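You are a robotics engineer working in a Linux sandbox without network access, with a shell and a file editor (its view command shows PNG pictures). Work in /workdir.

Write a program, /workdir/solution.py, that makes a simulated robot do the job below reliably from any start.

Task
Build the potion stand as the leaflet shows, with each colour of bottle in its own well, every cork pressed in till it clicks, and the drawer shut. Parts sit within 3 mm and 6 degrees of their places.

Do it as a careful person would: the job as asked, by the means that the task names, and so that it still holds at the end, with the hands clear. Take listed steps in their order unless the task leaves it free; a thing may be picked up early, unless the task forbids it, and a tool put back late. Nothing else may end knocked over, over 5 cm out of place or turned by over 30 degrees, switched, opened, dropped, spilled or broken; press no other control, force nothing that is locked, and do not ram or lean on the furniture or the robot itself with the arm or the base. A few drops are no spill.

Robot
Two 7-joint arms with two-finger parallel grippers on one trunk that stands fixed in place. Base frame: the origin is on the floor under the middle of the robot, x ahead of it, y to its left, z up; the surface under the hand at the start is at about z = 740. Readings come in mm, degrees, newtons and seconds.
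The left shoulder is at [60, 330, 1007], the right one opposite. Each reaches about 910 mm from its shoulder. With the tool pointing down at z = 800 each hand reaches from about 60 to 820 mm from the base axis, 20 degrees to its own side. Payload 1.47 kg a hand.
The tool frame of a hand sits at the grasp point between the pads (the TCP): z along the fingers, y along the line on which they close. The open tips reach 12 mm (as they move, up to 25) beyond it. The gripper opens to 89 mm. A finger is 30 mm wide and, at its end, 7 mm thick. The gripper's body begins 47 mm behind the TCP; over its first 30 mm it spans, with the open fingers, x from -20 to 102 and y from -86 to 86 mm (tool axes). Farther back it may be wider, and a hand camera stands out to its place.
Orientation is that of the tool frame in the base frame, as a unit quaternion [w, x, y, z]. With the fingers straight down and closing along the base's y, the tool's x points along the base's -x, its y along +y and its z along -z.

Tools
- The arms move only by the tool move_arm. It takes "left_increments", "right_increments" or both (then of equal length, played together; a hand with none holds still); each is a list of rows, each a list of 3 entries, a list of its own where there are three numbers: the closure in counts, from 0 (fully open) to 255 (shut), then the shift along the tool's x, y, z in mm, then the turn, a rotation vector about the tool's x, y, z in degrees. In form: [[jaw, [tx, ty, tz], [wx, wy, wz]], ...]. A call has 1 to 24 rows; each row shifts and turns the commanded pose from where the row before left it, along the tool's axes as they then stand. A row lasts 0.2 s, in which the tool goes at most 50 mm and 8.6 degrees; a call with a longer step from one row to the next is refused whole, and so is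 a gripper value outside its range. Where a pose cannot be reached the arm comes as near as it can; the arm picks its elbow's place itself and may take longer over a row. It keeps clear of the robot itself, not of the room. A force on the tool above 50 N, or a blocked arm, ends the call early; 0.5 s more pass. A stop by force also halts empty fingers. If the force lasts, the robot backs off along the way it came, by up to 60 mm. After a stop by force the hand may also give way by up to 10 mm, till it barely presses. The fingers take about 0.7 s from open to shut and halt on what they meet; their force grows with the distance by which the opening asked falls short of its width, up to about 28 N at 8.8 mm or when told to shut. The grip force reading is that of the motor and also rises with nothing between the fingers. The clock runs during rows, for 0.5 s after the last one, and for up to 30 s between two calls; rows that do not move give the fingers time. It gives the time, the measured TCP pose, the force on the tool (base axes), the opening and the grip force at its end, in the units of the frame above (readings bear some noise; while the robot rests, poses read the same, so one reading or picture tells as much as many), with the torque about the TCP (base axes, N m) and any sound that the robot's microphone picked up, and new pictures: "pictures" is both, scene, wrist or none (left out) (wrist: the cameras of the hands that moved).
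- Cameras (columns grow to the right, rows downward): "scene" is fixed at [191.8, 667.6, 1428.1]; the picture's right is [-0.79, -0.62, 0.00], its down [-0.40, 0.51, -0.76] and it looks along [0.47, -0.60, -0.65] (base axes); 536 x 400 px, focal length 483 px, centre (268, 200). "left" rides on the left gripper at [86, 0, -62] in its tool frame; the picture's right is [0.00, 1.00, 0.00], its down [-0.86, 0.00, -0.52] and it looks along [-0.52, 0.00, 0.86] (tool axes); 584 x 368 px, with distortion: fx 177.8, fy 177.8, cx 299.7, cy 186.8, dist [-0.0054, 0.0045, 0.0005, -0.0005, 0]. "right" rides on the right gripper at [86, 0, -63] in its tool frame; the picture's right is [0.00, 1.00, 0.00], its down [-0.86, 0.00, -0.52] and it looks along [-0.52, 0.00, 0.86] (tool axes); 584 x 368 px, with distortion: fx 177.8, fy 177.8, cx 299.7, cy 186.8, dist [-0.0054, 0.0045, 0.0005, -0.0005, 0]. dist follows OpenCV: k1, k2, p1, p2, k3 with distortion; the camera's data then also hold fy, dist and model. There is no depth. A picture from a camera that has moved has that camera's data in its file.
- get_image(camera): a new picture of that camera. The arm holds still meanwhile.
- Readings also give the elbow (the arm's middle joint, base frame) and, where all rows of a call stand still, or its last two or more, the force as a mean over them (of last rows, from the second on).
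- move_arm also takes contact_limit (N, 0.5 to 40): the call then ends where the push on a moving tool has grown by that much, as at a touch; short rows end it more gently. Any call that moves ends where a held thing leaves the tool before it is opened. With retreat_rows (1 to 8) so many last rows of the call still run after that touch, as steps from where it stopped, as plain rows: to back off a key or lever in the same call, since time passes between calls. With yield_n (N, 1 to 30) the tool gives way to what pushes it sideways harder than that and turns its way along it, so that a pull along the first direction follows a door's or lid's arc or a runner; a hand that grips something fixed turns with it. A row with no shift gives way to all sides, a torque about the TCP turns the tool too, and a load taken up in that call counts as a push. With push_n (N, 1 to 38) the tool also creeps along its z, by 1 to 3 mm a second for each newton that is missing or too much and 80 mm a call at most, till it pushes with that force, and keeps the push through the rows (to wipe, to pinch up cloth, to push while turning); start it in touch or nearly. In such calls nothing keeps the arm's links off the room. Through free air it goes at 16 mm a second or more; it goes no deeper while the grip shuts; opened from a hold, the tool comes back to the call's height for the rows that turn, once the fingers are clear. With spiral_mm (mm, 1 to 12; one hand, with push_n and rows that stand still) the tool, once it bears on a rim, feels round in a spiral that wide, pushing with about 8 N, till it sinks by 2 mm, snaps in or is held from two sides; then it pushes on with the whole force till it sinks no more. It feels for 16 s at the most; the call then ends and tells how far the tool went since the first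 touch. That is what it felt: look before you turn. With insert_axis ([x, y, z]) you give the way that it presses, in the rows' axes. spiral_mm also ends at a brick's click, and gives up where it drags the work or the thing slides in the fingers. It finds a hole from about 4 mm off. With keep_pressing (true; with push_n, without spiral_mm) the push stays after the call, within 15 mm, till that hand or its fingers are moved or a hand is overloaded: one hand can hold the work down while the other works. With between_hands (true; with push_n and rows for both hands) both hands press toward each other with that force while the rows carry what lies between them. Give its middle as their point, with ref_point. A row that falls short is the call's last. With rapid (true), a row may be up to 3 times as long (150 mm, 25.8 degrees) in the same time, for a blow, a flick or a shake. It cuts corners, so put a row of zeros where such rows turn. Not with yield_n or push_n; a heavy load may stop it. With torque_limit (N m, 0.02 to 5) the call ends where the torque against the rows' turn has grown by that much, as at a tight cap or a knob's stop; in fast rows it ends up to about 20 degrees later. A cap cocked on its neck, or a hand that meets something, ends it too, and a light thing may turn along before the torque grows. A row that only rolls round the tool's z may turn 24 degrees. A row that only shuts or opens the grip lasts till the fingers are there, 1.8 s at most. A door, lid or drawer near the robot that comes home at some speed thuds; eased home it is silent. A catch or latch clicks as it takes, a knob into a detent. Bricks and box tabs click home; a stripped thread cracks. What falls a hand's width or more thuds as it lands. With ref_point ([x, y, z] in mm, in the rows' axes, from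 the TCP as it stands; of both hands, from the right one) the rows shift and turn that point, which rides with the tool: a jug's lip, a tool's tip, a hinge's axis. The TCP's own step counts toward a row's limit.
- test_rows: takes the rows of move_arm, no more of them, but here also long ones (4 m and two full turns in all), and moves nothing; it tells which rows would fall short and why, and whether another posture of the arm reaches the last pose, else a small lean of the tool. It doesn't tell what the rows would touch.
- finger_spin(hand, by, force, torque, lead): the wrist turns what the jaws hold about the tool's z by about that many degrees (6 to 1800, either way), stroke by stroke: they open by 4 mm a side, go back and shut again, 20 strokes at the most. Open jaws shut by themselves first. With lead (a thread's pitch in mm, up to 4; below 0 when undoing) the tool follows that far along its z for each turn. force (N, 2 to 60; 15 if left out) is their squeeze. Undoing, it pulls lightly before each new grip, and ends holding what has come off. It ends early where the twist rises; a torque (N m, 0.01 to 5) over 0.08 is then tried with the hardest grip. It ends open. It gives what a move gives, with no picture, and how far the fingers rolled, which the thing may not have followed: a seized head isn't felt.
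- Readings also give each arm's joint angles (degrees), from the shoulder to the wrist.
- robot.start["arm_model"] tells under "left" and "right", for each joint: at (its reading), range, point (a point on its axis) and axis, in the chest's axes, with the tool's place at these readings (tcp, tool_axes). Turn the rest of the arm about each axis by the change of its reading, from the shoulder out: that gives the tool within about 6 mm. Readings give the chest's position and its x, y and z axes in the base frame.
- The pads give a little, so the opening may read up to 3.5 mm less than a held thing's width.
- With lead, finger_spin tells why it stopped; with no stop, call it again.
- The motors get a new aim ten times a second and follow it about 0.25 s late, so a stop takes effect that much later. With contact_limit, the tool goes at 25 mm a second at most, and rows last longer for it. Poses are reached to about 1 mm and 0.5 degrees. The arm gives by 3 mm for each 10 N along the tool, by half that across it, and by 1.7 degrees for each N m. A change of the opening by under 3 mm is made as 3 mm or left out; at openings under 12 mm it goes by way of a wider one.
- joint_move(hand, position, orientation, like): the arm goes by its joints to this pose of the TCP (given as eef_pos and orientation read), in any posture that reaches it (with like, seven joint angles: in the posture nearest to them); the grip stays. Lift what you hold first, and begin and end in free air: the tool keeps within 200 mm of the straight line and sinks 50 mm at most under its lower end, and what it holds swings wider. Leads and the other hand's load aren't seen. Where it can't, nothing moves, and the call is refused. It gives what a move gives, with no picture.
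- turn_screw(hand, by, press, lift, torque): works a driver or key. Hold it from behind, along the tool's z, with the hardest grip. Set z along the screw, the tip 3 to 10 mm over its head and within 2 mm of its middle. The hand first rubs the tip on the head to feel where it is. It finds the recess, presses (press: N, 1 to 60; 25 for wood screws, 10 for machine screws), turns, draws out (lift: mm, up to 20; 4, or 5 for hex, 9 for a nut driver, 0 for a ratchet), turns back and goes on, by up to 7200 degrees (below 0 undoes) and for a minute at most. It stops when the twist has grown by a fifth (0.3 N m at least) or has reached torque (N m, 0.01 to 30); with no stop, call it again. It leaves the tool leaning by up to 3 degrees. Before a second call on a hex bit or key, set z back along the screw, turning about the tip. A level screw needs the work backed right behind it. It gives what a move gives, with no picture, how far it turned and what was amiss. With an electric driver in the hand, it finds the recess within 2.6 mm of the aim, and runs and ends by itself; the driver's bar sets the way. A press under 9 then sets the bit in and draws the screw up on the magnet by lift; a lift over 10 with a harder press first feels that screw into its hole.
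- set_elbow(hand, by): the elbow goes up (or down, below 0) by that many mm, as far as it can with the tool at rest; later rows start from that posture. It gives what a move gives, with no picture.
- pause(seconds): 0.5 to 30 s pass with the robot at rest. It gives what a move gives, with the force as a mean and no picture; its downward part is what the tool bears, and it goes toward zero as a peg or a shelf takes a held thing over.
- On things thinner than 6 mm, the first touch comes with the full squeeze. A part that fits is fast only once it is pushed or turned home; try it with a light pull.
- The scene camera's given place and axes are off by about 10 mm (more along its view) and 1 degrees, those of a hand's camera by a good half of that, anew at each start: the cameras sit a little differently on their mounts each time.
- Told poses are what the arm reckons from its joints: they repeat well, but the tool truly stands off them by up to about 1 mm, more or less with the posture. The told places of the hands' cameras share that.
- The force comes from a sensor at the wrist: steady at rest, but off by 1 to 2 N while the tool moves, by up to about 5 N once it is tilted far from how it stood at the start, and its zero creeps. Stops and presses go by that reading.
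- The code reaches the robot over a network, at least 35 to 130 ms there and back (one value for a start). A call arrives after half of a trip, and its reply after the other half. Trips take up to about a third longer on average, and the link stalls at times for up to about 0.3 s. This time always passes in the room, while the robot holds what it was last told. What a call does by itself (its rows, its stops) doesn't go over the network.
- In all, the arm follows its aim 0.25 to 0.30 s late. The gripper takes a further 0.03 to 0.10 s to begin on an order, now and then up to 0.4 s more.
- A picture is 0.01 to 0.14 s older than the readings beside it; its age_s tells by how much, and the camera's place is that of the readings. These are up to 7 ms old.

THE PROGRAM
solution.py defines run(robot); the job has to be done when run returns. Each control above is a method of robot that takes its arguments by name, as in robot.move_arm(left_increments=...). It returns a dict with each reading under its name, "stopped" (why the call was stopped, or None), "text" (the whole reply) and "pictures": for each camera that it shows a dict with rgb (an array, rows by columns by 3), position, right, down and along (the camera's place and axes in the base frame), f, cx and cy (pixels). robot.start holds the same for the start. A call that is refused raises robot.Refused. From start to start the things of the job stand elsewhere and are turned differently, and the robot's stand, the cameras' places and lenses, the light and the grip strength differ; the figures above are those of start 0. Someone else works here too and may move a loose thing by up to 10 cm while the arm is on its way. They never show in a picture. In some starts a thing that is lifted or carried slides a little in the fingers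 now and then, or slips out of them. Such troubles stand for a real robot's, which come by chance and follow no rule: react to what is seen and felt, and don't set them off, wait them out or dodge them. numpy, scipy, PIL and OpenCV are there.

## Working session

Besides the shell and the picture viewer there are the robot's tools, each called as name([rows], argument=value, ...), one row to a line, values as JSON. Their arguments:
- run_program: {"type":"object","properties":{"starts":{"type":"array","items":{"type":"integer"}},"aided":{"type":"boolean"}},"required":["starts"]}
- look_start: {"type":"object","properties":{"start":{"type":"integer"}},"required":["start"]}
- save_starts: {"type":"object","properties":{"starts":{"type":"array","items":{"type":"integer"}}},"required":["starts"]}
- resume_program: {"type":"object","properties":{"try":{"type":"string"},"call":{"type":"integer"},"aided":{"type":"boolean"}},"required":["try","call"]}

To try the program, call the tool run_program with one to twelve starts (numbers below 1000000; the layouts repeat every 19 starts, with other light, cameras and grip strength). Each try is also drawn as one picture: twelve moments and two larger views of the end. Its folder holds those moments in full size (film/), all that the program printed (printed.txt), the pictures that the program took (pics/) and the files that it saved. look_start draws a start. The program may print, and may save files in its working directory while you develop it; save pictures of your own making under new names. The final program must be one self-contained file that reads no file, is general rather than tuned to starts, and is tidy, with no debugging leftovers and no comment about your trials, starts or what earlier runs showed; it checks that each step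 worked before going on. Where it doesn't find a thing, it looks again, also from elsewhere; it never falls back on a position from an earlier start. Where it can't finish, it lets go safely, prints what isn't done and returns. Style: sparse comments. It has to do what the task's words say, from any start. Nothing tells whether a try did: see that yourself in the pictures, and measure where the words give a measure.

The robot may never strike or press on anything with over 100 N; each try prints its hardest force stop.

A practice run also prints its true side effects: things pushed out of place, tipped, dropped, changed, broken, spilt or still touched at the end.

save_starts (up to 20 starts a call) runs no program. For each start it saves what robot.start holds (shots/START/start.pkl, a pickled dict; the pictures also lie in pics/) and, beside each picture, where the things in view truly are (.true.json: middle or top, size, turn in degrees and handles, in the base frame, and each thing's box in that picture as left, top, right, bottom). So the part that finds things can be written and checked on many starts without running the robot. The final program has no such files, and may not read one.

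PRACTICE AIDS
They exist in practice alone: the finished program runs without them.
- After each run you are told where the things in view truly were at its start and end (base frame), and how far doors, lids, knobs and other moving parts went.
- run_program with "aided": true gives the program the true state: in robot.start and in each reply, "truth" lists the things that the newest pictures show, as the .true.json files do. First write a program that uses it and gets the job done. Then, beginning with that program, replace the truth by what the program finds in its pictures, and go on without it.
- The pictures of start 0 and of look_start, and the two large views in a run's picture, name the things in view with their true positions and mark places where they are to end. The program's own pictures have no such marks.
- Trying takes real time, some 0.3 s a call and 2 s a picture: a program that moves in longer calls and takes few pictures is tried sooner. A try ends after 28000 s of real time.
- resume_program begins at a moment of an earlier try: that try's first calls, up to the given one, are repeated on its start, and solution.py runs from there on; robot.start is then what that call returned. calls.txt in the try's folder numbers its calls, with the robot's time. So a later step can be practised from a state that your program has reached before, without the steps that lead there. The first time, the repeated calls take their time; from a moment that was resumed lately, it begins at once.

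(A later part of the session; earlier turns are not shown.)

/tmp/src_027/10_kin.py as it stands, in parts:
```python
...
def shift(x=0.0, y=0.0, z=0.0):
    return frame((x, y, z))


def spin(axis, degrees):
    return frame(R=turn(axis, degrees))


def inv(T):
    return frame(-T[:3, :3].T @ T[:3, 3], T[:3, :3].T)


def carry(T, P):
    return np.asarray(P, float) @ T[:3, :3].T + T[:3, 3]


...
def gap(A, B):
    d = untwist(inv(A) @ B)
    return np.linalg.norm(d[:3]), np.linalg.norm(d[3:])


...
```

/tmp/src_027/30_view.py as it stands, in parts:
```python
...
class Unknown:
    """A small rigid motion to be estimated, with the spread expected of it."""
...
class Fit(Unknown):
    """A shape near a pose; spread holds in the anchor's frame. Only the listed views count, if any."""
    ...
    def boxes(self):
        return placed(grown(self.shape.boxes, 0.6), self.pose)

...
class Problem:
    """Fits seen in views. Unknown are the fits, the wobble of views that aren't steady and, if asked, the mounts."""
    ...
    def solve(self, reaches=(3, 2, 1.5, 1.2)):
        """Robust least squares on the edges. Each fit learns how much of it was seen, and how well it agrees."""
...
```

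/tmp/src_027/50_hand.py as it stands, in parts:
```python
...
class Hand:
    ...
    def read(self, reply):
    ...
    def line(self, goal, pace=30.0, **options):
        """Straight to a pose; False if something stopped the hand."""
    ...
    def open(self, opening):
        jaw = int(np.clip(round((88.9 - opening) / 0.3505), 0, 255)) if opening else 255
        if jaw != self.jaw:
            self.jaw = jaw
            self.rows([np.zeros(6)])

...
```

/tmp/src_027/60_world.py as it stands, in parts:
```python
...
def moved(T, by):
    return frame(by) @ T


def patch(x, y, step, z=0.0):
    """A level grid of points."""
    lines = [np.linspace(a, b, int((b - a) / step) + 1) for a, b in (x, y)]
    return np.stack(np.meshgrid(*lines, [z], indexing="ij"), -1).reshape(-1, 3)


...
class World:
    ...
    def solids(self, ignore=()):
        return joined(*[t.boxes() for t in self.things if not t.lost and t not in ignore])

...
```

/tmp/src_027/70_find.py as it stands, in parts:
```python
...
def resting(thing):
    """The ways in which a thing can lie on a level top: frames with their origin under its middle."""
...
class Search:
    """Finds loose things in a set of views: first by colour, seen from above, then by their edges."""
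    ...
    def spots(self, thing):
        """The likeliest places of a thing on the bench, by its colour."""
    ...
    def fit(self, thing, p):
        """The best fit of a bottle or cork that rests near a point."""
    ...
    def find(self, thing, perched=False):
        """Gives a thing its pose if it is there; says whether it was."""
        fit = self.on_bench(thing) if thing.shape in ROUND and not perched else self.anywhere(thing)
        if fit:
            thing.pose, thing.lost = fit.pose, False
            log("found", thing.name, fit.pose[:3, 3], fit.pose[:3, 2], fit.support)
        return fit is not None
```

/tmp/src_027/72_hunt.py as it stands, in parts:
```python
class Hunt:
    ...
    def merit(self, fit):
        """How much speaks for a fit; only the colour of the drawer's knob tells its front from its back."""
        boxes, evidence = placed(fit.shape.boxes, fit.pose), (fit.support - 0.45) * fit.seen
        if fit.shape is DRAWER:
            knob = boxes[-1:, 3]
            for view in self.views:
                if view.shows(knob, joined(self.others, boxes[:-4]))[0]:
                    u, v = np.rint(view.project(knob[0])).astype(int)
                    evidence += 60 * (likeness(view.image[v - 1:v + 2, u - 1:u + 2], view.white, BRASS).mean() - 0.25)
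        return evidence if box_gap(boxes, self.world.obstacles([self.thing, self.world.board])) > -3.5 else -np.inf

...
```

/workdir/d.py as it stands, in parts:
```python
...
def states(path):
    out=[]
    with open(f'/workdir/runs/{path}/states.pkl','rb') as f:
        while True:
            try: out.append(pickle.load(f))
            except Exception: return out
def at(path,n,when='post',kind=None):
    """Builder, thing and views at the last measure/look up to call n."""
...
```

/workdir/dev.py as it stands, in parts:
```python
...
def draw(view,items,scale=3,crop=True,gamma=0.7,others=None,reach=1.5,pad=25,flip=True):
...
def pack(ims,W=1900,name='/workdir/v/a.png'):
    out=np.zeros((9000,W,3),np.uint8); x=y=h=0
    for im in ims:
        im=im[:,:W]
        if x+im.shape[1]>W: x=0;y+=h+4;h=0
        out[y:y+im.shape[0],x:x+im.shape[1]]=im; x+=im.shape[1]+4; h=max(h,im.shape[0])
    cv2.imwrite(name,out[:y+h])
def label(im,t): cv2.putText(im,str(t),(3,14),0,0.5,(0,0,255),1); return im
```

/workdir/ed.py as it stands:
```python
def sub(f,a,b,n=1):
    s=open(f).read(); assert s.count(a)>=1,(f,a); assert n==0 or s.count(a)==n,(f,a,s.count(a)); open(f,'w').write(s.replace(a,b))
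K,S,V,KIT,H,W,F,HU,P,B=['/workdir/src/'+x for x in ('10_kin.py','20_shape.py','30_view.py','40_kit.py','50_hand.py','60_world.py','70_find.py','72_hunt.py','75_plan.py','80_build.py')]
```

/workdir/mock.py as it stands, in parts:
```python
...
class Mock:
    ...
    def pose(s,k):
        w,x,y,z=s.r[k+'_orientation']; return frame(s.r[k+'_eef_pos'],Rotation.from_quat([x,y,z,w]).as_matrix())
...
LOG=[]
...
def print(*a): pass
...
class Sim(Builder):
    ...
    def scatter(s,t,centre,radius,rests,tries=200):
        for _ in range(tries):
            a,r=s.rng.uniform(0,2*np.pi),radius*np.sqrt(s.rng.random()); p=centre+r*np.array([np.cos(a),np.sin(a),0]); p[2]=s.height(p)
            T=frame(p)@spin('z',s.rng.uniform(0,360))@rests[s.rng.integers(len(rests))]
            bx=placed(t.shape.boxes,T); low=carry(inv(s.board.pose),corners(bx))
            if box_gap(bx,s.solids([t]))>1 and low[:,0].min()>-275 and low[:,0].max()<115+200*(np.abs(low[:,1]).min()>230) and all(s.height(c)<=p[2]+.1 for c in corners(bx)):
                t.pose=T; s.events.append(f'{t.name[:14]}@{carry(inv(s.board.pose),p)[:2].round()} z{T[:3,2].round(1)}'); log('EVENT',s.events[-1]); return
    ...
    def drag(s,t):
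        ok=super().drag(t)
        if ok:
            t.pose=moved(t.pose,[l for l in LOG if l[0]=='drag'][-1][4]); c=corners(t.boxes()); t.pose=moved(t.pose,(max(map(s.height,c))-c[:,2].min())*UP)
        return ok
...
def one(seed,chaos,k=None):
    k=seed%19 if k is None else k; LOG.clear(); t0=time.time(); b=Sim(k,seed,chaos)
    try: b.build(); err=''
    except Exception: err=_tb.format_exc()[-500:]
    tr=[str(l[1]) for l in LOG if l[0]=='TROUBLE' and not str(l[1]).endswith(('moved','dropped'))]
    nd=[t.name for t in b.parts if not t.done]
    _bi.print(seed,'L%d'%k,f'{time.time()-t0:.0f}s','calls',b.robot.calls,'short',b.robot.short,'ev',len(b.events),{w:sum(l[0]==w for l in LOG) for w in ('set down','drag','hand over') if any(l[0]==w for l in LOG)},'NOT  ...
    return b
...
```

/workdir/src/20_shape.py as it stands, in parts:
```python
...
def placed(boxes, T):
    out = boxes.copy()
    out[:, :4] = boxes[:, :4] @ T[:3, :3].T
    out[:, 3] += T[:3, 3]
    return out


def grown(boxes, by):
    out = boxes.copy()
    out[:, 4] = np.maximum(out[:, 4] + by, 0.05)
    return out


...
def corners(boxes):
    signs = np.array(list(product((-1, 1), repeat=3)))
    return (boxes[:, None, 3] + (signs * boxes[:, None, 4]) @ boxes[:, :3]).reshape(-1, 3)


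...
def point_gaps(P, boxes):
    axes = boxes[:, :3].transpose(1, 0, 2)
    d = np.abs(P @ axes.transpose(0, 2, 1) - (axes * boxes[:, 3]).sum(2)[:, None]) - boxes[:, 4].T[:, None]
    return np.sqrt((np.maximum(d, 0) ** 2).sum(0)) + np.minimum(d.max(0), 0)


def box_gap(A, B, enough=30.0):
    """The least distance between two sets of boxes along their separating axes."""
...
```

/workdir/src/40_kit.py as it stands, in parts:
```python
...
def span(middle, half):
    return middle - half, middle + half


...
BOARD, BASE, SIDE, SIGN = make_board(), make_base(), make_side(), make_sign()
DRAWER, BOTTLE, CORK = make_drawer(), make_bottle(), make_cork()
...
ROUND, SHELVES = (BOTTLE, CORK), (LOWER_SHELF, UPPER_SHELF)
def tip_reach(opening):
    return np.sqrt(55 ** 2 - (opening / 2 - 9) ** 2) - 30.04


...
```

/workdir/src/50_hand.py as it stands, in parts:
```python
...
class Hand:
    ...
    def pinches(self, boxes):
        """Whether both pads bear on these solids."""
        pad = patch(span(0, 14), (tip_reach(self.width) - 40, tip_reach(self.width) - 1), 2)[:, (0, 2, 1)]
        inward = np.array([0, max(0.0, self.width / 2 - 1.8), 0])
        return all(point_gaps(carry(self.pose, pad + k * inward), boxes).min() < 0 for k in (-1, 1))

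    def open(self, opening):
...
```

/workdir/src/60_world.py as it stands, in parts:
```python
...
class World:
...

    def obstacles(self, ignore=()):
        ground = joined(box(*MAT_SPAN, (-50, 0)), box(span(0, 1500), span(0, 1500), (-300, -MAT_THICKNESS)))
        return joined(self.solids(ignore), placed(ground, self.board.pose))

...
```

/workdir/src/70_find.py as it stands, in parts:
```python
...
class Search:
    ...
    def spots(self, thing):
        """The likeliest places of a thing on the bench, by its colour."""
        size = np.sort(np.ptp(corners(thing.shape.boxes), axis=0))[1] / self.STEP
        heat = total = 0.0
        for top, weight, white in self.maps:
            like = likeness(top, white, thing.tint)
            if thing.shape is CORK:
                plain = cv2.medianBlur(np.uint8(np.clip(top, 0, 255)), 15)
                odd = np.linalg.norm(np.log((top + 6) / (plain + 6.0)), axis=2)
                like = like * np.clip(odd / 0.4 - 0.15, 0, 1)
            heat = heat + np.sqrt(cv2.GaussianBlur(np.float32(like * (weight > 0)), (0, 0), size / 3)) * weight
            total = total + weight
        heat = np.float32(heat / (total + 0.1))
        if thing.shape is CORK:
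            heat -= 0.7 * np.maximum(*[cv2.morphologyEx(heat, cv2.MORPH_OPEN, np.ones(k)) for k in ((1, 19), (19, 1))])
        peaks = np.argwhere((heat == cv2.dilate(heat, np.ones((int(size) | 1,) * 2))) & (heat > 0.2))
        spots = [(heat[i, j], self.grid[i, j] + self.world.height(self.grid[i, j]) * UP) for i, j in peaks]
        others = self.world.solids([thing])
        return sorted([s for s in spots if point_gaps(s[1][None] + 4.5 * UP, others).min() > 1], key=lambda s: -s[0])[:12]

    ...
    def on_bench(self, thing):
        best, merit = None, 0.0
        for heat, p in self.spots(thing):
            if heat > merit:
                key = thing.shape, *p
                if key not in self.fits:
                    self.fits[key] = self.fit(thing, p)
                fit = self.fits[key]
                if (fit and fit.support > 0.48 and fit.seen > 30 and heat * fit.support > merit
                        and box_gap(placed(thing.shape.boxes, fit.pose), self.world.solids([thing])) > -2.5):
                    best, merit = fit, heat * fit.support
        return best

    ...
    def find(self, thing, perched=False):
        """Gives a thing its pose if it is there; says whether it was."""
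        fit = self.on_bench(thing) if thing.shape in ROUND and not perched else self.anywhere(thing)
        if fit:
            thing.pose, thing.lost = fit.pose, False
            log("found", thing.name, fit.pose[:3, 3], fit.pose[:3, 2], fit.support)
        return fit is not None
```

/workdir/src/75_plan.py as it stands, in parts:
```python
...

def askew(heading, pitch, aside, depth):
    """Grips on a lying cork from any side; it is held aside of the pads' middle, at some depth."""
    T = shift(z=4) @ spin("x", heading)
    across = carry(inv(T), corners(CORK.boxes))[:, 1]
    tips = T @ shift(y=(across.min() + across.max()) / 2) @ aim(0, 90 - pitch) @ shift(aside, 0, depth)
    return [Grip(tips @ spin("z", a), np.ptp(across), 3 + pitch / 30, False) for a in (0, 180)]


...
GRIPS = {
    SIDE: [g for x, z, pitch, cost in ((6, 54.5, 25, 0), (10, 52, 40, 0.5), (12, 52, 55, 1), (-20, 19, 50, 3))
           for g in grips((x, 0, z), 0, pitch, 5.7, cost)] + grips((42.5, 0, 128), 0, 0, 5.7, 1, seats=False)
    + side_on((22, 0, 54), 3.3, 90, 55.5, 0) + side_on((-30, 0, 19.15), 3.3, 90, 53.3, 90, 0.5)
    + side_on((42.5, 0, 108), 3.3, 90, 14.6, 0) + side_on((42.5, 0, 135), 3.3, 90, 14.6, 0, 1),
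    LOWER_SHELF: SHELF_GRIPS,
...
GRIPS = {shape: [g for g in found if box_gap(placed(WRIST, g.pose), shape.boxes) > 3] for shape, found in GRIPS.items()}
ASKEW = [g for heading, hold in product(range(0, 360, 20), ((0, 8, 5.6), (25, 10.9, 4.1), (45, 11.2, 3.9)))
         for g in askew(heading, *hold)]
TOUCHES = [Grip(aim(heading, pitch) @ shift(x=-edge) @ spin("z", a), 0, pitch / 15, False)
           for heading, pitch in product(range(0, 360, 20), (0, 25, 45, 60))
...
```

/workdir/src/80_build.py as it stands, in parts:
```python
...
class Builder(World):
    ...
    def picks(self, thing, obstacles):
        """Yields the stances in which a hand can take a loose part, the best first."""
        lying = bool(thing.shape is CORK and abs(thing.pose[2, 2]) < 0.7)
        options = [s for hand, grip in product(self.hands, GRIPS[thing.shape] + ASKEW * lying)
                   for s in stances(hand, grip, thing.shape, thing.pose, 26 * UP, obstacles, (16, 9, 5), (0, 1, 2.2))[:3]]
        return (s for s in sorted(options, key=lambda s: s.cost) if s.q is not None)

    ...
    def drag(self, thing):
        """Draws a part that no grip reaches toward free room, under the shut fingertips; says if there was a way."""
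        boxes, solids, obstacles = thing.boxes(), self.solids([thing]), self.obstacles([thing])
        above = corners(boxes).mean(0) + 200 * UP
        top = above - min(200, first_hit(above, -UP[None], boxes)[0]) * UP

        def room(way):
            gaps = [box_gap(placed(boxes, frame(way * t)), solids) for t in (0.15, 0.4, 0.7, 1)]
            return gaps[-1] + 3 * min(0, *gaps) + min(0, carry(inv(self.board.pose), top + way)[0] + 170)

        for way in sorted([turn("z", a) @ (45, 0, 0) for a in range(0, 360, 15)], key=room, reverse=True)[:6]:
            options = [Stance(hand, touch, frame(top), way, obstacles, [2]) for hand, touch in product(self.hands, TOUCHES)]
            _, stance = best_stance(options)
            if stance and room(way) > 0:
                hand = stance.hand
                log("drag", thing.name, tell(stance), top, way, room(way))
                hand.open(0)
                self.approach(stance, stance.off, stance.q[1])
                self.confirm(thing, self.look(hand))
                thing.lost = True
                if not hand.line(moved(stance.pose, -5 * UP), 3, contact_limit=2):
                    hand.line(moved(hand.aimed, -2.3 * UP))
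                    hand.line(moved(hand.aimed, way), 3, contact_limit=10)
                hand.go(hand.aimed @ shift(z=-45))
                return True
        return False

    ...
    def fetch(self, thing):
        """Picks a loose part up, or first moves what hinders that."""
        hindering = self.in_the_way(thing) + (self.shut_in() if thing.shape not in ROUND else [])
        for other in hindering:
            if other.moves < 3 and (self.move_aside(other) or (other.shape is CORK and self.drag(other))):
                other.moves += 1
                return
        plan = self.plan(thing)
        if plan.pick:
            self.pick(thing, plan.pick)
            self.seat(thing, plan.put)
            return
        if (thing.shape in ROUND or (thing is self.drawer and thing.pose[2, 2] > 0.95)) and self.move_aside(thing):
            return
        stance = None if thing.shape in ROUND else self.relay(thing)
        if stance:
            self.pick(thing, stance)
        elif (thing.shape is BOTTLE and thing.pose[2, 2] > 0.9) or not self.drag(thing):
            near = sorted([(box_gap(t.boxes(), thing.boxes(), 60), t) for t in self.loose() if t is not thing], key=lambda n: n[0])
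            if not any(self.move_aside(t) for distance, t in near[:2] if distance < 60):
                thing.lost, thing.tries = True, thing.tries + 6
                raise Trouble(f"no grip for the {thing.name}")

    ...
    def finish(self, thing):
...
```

View /workdir/v/a.png

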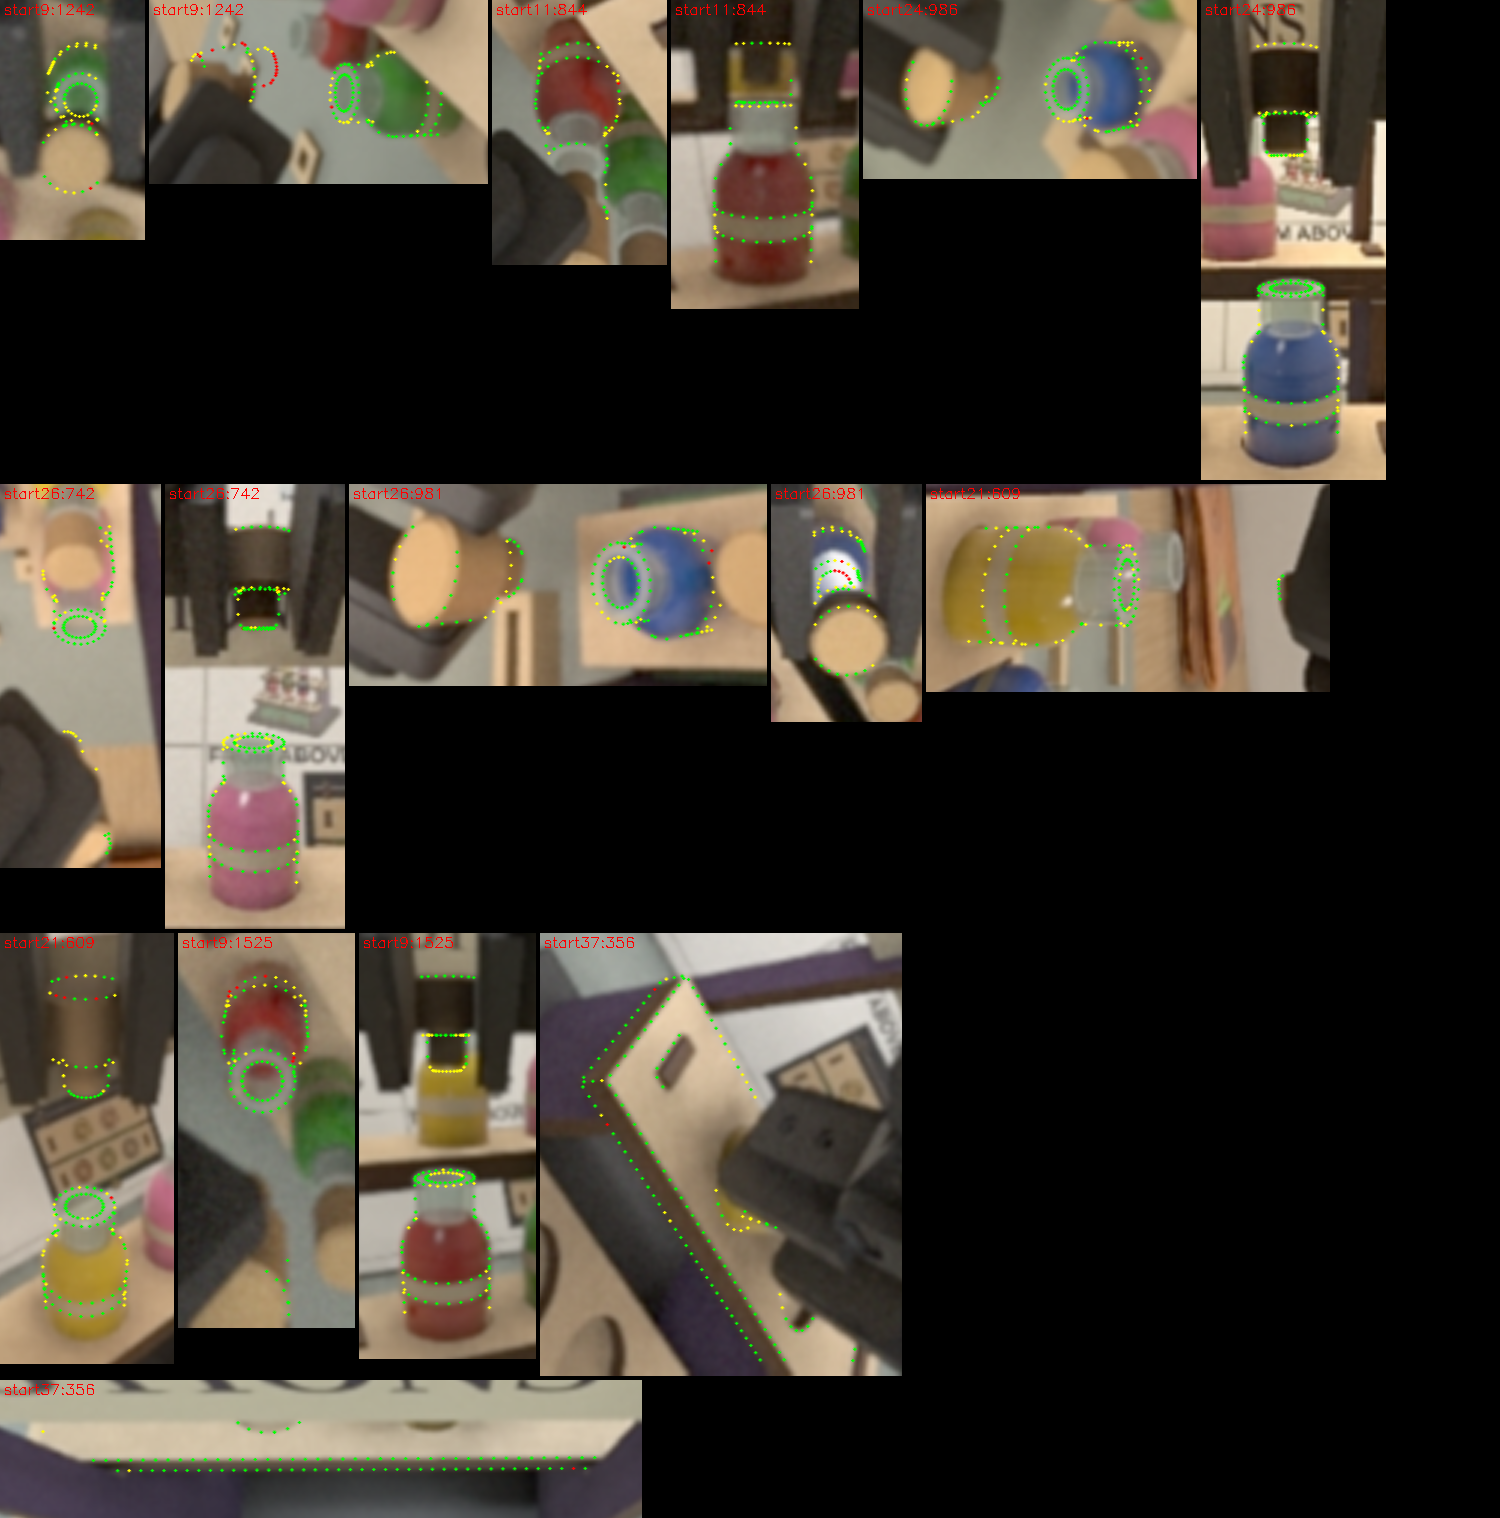

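```bash
cd /workdir && python - <<'E'
exec(open('/workdir/ed.py').read())
sub(H,'''        """Whether both pads bear on these solids."""
        pad = patch(span(0, 14), (tip_reach(self.width) - 40, tip_reach(self.width) - 1), 2)[:, (0, 2, 1)]
        inward = np.array([0, max(0.0, self.width / 2 - 1.8), 0])
        return all(point_gaps(carry(self.pose, pad + k * inward), boxes).min() < 0 for k in (-1, 1))
''','''        """Whether both pads bear on these solids, give or take a little to either side."""
        pad = patch(span(0, 14), (tip_reach(self.width) - 40, tip_reach(self.width) - 1), 2)[:, (0, 2, 1)]
        return any(all(point_gaps(carry(self.pose, pad + (0, y, 0)), boxes).min() < 0
                       for y in span(aside, max(0.0, self.width / 2 - 1.8))) for aside in (0, -1.5, 1.5))
''')
E
cat > t63.py <<'E'
exec(open('d.py').read())
ims=[]
for c in sys.argv[2:]:
    run,n,name=c.split(':'); b,_,V=at(run,int(n),'post','look'); th=[t for t in b.things if t.name.startswith(name)][0]
    f=Fit(th.shape,th.pose,[1.5,1.5,.4,.5,.5,3]); V[0].wobble=Unknown([.3,.3,.3,.05,.05,.05]); Problem(V,[f],grown(b.solids([th]),1)).solve()
    _bi.print(c,f.support,f.seen,f.x)
    ims.append(label(draw(V[0],[(th.shape,f.pose)],scale=int(sys.argv[1]),others=b.solids([th]),pad=25),n))
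    ims.append(label(draw(V[0],[],scale=1),n))
pack(ims,1500)
E
rm -f v/a.png; OMP_NUM_THREADS=1 python t63.py 5 028_start9:749:blue 028_start9:764:blue 028_start9:781:blue
```

```text
028_start9:749:blue 0.4700984772599192 82.97932070547245 [-0.19  0.2  -0.08 -0.23  0.   -0.22]
028_start9:764:blue 0.4143146649649191 79.54718462303279 [-0.15  1.75 -0.01 -0.08 -0.08  0.16]
028_start9:781:blue 0.48227063720754715 81.21775497161856 [-0.23  0.91 -0.03 -0.28  0.42 -1.06]
```

View /workdir/v/a.png

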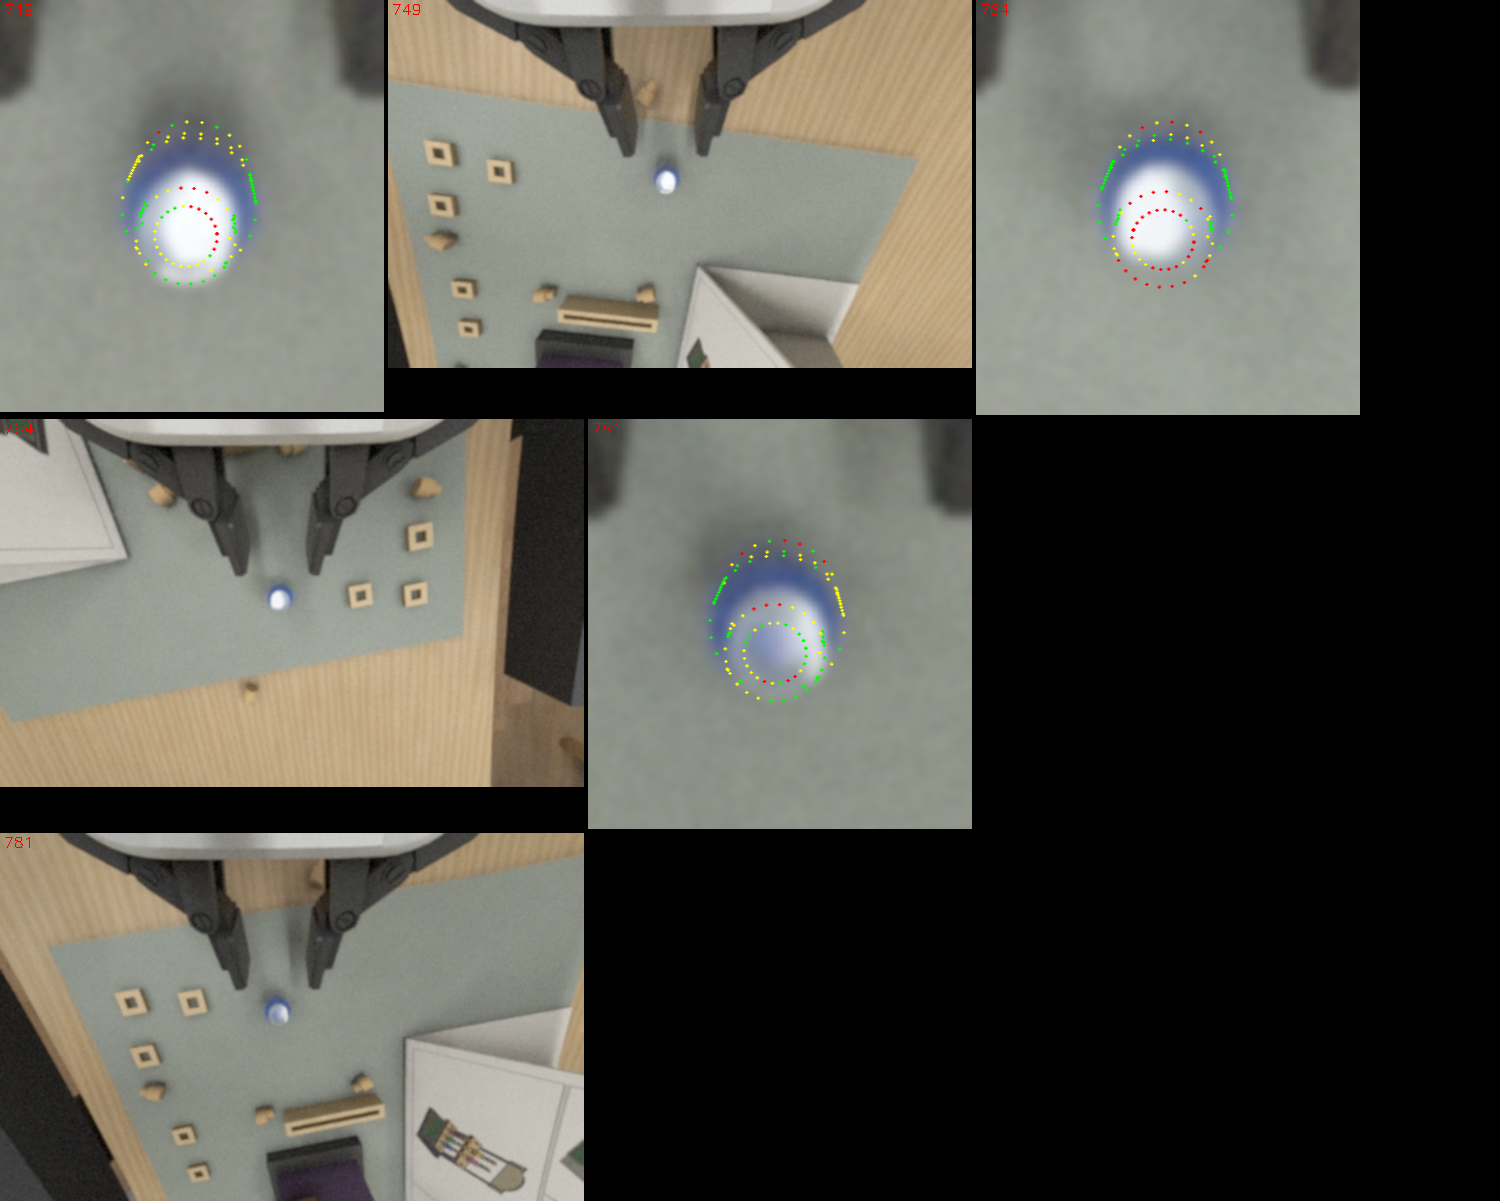

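```bash
cd /workdir && export OMP_NUM_THREADS=1 && python - <<'E'
exec(open('/workdir/ed.py').read())
sub(P,'''def askew(heading, pitch, aside, depth):
    """Grips on a lying cork from any side; it is held aside of the pads' middle, at some depth."""
    T = shift(z=4) @ spin("x", heading)
    across = carry(inv(T), corners(CORK.boxes))[:, 1]
''','''def askew(shape, heading, pitch, aside, depth):
    """Grips on a lying cork or bottle from any side; it is held aside of the pads' middle, at some depth."""
    T = shift(z=4) @ spin("x", heading)
    across = carry(inv(T), corners(shape.boxes))[:, 1]
''')
sub(P,'''ASKEW = [g for heading, hold in product(range(0, 360, 20), ((0, 8, 5.6), (25, 10.9, 4.1), (45, 11.2, 3.9)))
         for g in askew(heading, *hold)]
''','''ASKEW = {CORK: [g for heading, hold in product(range(0, 360, 20), ((0, 8, 5.6), (25, 10.9, 4.1), (45, 11.2, 3.9)))
                for g in askew(CORK, heading, *hold)],
         BOTTLE: [g for heading, hold in product((90, 270), ((0, 0, 9), (0, 8, 9), (25, 6, 6.5), (45, 8, 6.5)))
                  for g in askew(BOTTLE, heading, *hold)]}
''')
sub(B,'''        lying = bool(thing.shape is CORK and abs(thing.pose[2, 2]) < 0.7)
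        options = [s for hand, grip in product(self.hands, GRIPS[thing.shape] + ASKEW * lying)
''','''        more = ASKEW[thing.shape] if thing.shape in ROUND and abs(thing.pose[2, 2]) < 0.7 else []
        options = [s for hand, grip in product(self.hands, GRIPS[thing.shape] + more)
''')
sub(B,"        elif (thing.shape is BOTTLE and thing.pose[2, 2] > 0.9) or not self.drag(thing):","        elif thing.shape is BOTTLE or not self.drag(thing):")
sub(B,"hand.line(moved(hand.aimed, way), 3, contact_limit=10)","hand.line(moved(hand.aimed, way), 1.9, contact_limit=7)")
# corks give way
sub(W,'''    def obstacles(self, ignore=()):''','''    def nudgeable(self, thing):
        """The loose corks that a bigger thing may have pushed aside in falling."""
        return [t for t in self.things if t.shape is CORK and thing.shape is not CORK and not t.placed and not t.lost]

    def obstacles(self, ignore=()):''')
sub(F,'''        others = self.world.solids([thing])
        return sorted([s for s in spots''','''        others = self.world.solids([thing, *self.world.nudgeable(thing)])
        return sorted([s for s in spots''')
sub(F,'''        best, merit = None, 0.0
        for heat, p in self.spots(thing):''','''        best, merit, others = None, 0.0, self.world.solids([thing, *self.world.nudgeable(thing)])
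        for heat, p in self.spots(thing):''')
sub(F,"box_gap(placed(thing.shape.boxes, fit.pose), self.world.solids([thing])) > -2.5","box_gap(placed(thing.shape.boxes, fit.pose), others) > -2.5")
sub(F,'''            thing.pose, thing.lost = fit.pose, False
''','''            twins = [fit.pose, fit.pose @ spin("z", 180)][:1 + (thing.shape in (*SHELVES, SIGN))]
            thing.pose, thing.lost = min(twins, key=lambda T: thing.pose is None or gap(T, thing.pose)[1]), False
            for cork in self.world.nudgeable(thing):
                cork.lost = box_gap(cork.boxes(), thing.boxes()) < -2.5
''')
sub(HU,'''        return evidence if box_gap(boxes, self.world.obstacles([self.thing, self.world.board])) > -3.5 else -np.inf''','''        firm = self.world.obstacles([self.thing, self.world.board, *self.world.nudgeable(self.thing)])
        return evidence if box_gap(boxes, firm) > -3.5 else -np.inf''')
E
cat > t64.py <<'E'
exec(open('d.py').read())
run='028_start1'; ns=[s['n'] for s in states(run) if s['kind']=='look' and 429<s['n']<=470]; V=[]
for n in ns[:4]:
    b,_,v=at(run,n,'post','look'); V+=v
th=[t for t in b.things if t.name=='pink bottle'][0]
_bi.print(Search(b,V,th.pose[:3,3],140).find(th),[t.name for t in b.things if t.lost])
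E
python t64.py; cat > t65.py <<'E'
__name__='x'
exec(open('mock.py').read())
# bottles lying near the stand
rng=np.random.default_rng(int(sys.argv[1])); kind=sys.argv[2]
for i in range(int(sys.argv[3])):
    k=int(rng.integers(19)); b=Sim(k,i,0); b.rng=rng
    th=(b.bottles if kind=='b' else b.corks)[int(rng.integers(5))]
    for o in b.parts[:b.parts.index(th)]: o.pose,o.lost,o.placed,o.done=b.base.pose@o.seat,False,True,True
    b.scatter(th,carry(b.base.pose,(-30,40,0)),130,resting(th)[1:] if kind=='b' else resting(th)[:1]); LOG.clear(); t0=time.time()
    b.finish(th)
    _bi.print(k,b.events[0][-42:],f'{time.time()-t0:.0f}s',th.done,[l[0] for l in LOG if l[0] in ('set down','drag')][:5],list({str(l[1])[:30] for l in LOG if l[0]=='TROUBLE'}),flush=True)
E
(timeout 500 python t65.py 1 b 40 > o1.txt 2>&1 &); timeout 500 python t65.py 2 c 40 > o2.txt 2>&1; sleep 30; cat o1.txt o2.txt
```

```text
found pink bottle [449.9  11.8 759.3] [ 1.   0.2 -0.1] 0.69
True ['cork of the pink bottle']
8 een bottle@[-158.   54.] z[ 1.  -0.2  0. ] 5s True ['set down'] []
4 green bottle@[-37. 159.] z[-1.  -0.1  0. ] 4s True ['set down'] []
15 red bottle@[-132.  -22.] z[-0.1 -1.   0. ] 3s True [] []
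17 green bottle@[83. 21.] z[ 0.3 -1.   0. ] 1s False [] ['no grip for the green bottle']
13 red bottle@[-132.  -31.] z[-0.4 -0.9  0. ] 1s True [] []
17 red bottle@[-130.  116.] z[0.3 1.  0. ] 73s False ['set down', 'set down', 'set down', 'set down', 'set down'] []
16 low bottle@[-106.  -61.] z[-0.6  0.8  0. ] 1s True [] []
15 green bottle@[ -9. 101.] z[-1.  0.  0.] 6s True ['set down', 'set down'] []
2 red bottle@[-107.  114.] z[0.3 1.  0. ] 1s True [] []
5 lue bottle@[-110.   50.] z[-0.8 -0.7  0. ] 2s True [] []
1 blue bottle@[-96.  56.] z[-0.2  1.   0. ] 2s True [] []
3 een bottle@[-110.   65.] z[-0.3 -1.   0. ] 1s True [] []
0 een bottle@[-111.   15.] z[ 0.9 -0.5  0. ] 5s True ['set down'] []
7 ink bottle@[-106.   22.] z[ 0.7 -0.7  0. ] 2s True [] []
16 green bottle@[-82.  93.] z[-0.2 -1.   0. ] 5s True ['set down'] []
16 red bottle@[-132.  -14.] z[-1. -0.  0.] 1s True [] []
7 pink bottle@[-124.   23.] z[-1.  0.  0.] 1s True [] []
11 een bottle@[-117.  -55.] z[-0.1 -1.   0. ] 1s True [] []
14 ink bottle@[-116.   26.] z[-0.9 -0.5  0. ] 3s True [] []
16 pink bottle@[-99.   1.] z[0.7 0.7 0. ] 3s True ['set down'] []
0 ellow bottle@[-59. 164.] z[-0.6  0.8  0. ] 1s True [] []
14 green bottle@[-102.  -28.] z[0.9 0.4 0. ] 3s True ['set down'] []
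2 lue bottle@[-105.  -49.] z[-0.8  0.6  0. ] 2s True [] []
15 cork of the pi@[-65. 152.] z[0.8 0.5 0. ] 2s True [] []
14 rk of the gr@[-73. -33.] z[-0.7 -0.7  0. ] 1s True [] []
18 rk of the pi@[-83. -23.] z[-1.  -0.1  0. ] 3s True [] []
12 cork of the pi@[-90.  33.] z[0.8 0.6 0. ] 2s True [] []
2 cork of the re@[-77.  73.] z[0.5 0.9 0. ] 3s True [] []
11 cork of the gr@[74. -3.] z[-0.9 -0.5  0. ] 2s True [] []
9 cork of the bl@[88. 47.] z[0.8 0.6 0. ] 6s False [] ['no grip for the cork of the bl']
15 rk of the ye@[-82.  -5.] z[ 0.8 -0.5  0. ] 2s True [] []
2 cork of the re@[93. 79.] z[-0.8 -0.7  0. ] 3s True [] []
11  of the re@[-136.  111.] z[-0.8 -0.6  0. ] 2s True [] []
9 cork of the ye@[94. 42.] z[-0.5 -0.9  0. ] 2s True [] []
8 cork of the re@[-98. 125.] z[0.9 0.5 0. ] 2s True [] []
7 cork of the gr@[77. 16.] z[-0.1 -1.   0. ] 2s True [] []
3 rk of the gr@[-56. 127.] z[ 0.8 -0.6  0. ] 2s True [] []
17 cork of the pi@[ 70. -39.] z[0.5 0.9 0. ] 2s True [] []
11 rk of the gr@[-98. -66.] z[-0.6  0.8  0. ] 2s True [] []
15 rk of the pi@[-88.  73.] z[-0.1 -1.   0. ] 2s True [] []
18 cork of the re@[-96. 122.] z[0.2 1.  0. ] 2s True [] []
7 rk of the pi@[-87.  61.] z[ 0.8 -0.6  0. ] 2s True [] []
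0 cork of the ye@[-66. 145.] z[0.8 0.6 0. ] 3s True [] []
13  of the re@[-129.  -36.] z[ 0.9 -0.5  0. ] 3s True [] []
12 cork of the gr@[78.  3.] z[0.7 0.7 0. ] 2s True [] []
10  of the bl@[-111.  132.] z[-0.5  0.9  0. ] 3s True [] []
0 cork of the re@[ 43. 110.] z[0.6 0.8 0. ] 1s True [] []
13  of the pi@[-107.  -30.] z[-0.4 -0.9  0. ] 4s True [] []
4 cork of the bl@[87. 15.] z[-1.  -0.1  0. ] 5s False [] ['no grip for the cork of the bl']
12 cork of the pi@[81. 28.] z[-0.7 -0.7  0. ] 3s True [] []
3 cork of the gr@[88. 12.] z[0. 1. 0.] 3s True [] []
12 rk of the gr@[-31. 108.] z[-1.   0.2  0. ] 2s True [] []
12 ork of the pi@[-139.   -7.] z[0.5 0.9 0. ] 3s True [] []
13  of the ye@[-131.   29.] z[ 0.5 -0.9  0. ] 3s True [] []
9 cork of the ye@[92. 51.] z[ 0.8 -0.6  0. ] 2s True [] []
18  of the bl@[-123.  -43.] z[-1.  -0.1  0. ] 1s True [] []
9 rk of the re@[-60. 103.] z[-0.4 -0.9  0. ] 1s True [] []
8 rk of the ye@[ 26. 108.] z[ 0.8 -0.5  0. ] 1s True [] []
6  of the gr@[-112.  127.] z[-0.4 -0.9  0. ] 1s True [] []
18 cork of the pi@[96. 37.] z[0.5 0.9 0. ] 2s True [] []
15 cork of the bl@[ 54. 110.] z[ 0. -1.  0.] 4s True ['set down'] []
12 rk of the pi@[-78.  10.] z[-0.9  0.3  0. ] 2s True [] []
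9 ork of the bl@[-141.   16.] z[0.8 0.6 0. ] 2s True [] []
```

```bash
cd /workdir && ls && wc -l src/*.py && cat mk.sh && cat hook.py | head -50
```

```text
__pycache__
ba.py
cal4.pkl
cal8.pkl
calls.py
d.py
dev.py
devcfg.json
dims.pkl
drops.py
ed.py
f1.py
f2.py
f3.py
f4.py
f5.py
harness.py
hook.py
jm.pkl
jm2.pkl
kitp.py
lib0.py
mk.sh
mock.py
mont.py
o1.txt
o2.txt
off.py
pics
raw.py
runs
shots
show.py
solution.py
src
start0
starts.pkl
t1.py
t10.py
t11.py
t12.py
t13.py
t14.py
t15.py
t16.py
t17.py
t18.py
t19.py
t2.py
t20.py
t21.py
t22.py
t23.py
t24.py
t25.py
t26.py
t27.py
t3.py
t30.py
t31.py
t32.py
t33.py
t34.py
t35.py
t36.py
t4.py
t40.py
t41.py
t42.py
t43.py
t44.py
t45.py
t46.py
t47.py
t5.py
t50.py
t51.py
t52.py
t53.py
t54.py
t55.py
t56.py
t57.py
t58.py
t6.py
t60.py
t61.py
t62.py
t63.py
t64.py
t65.py
t7.py
t8.py
t9.py
tr.sh
v
x0.py
   141 src/10_kin.py
   137 src/20_shape.py
   228 src/30_view.py
   143 src/40_kit.py
   155 src/50_hand.py
   245 src/60_world.py
   183 src/70_find.py
   125 src/72_hunt.py
   179 src/75_plan.py
   656 src/80_build.py
  2192 total
#!/bin/sh
cd /workdir; if [ "$1" = final ]; then cat src/*.py | grep -v -E '^ *log\(|# DEV' > solution.py; else cat src/*.py harness.py > solution.py; [ -n "$1" ] && echo "{\"try\":\"$1\",\"call\":$2}" > devcfg.json; fi; python -m py_compile solution.py
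_rng = np.random.default_rng(int(abs(TAPE.start["left_eef_pos"][0] * 1000 + TAPE.start["right_eef_pos"][1] * 10)))
_plan = {str(_rng.choice(["sign", "sign", "sign", "three-well shelf", "two-well shelf", "drawer", "left side", "right side"])): int(_rng.integers(1, 3)),
         str(_rng.choice(list(WELLS))) + " bottle": int(_rng.integers(1, 4)),
         "cork of the " + str(_rng.choice(list(WELLS))) + " bottle": int(_rng.integers(1, 4))}
print("drops", _plan)
def _wrap(name):
    old = getattr(Hand, name)
    def new(s, *a, **k):
        r = old(s, *a, **k)
        if s.load and s.load.name in _plan:
            _plan[s.load.name] -= 1
            if _plan[s.load.name] <= 0:
                del _plan[s.load.name]
                log("DROP", s.load.name, s.load.pose[:3, 3])
                s.open(s.width + 14)
                s.open(0)
        return r
    setattr(Hand, name, new)
_wrap("go"); _wrap("swing")
```

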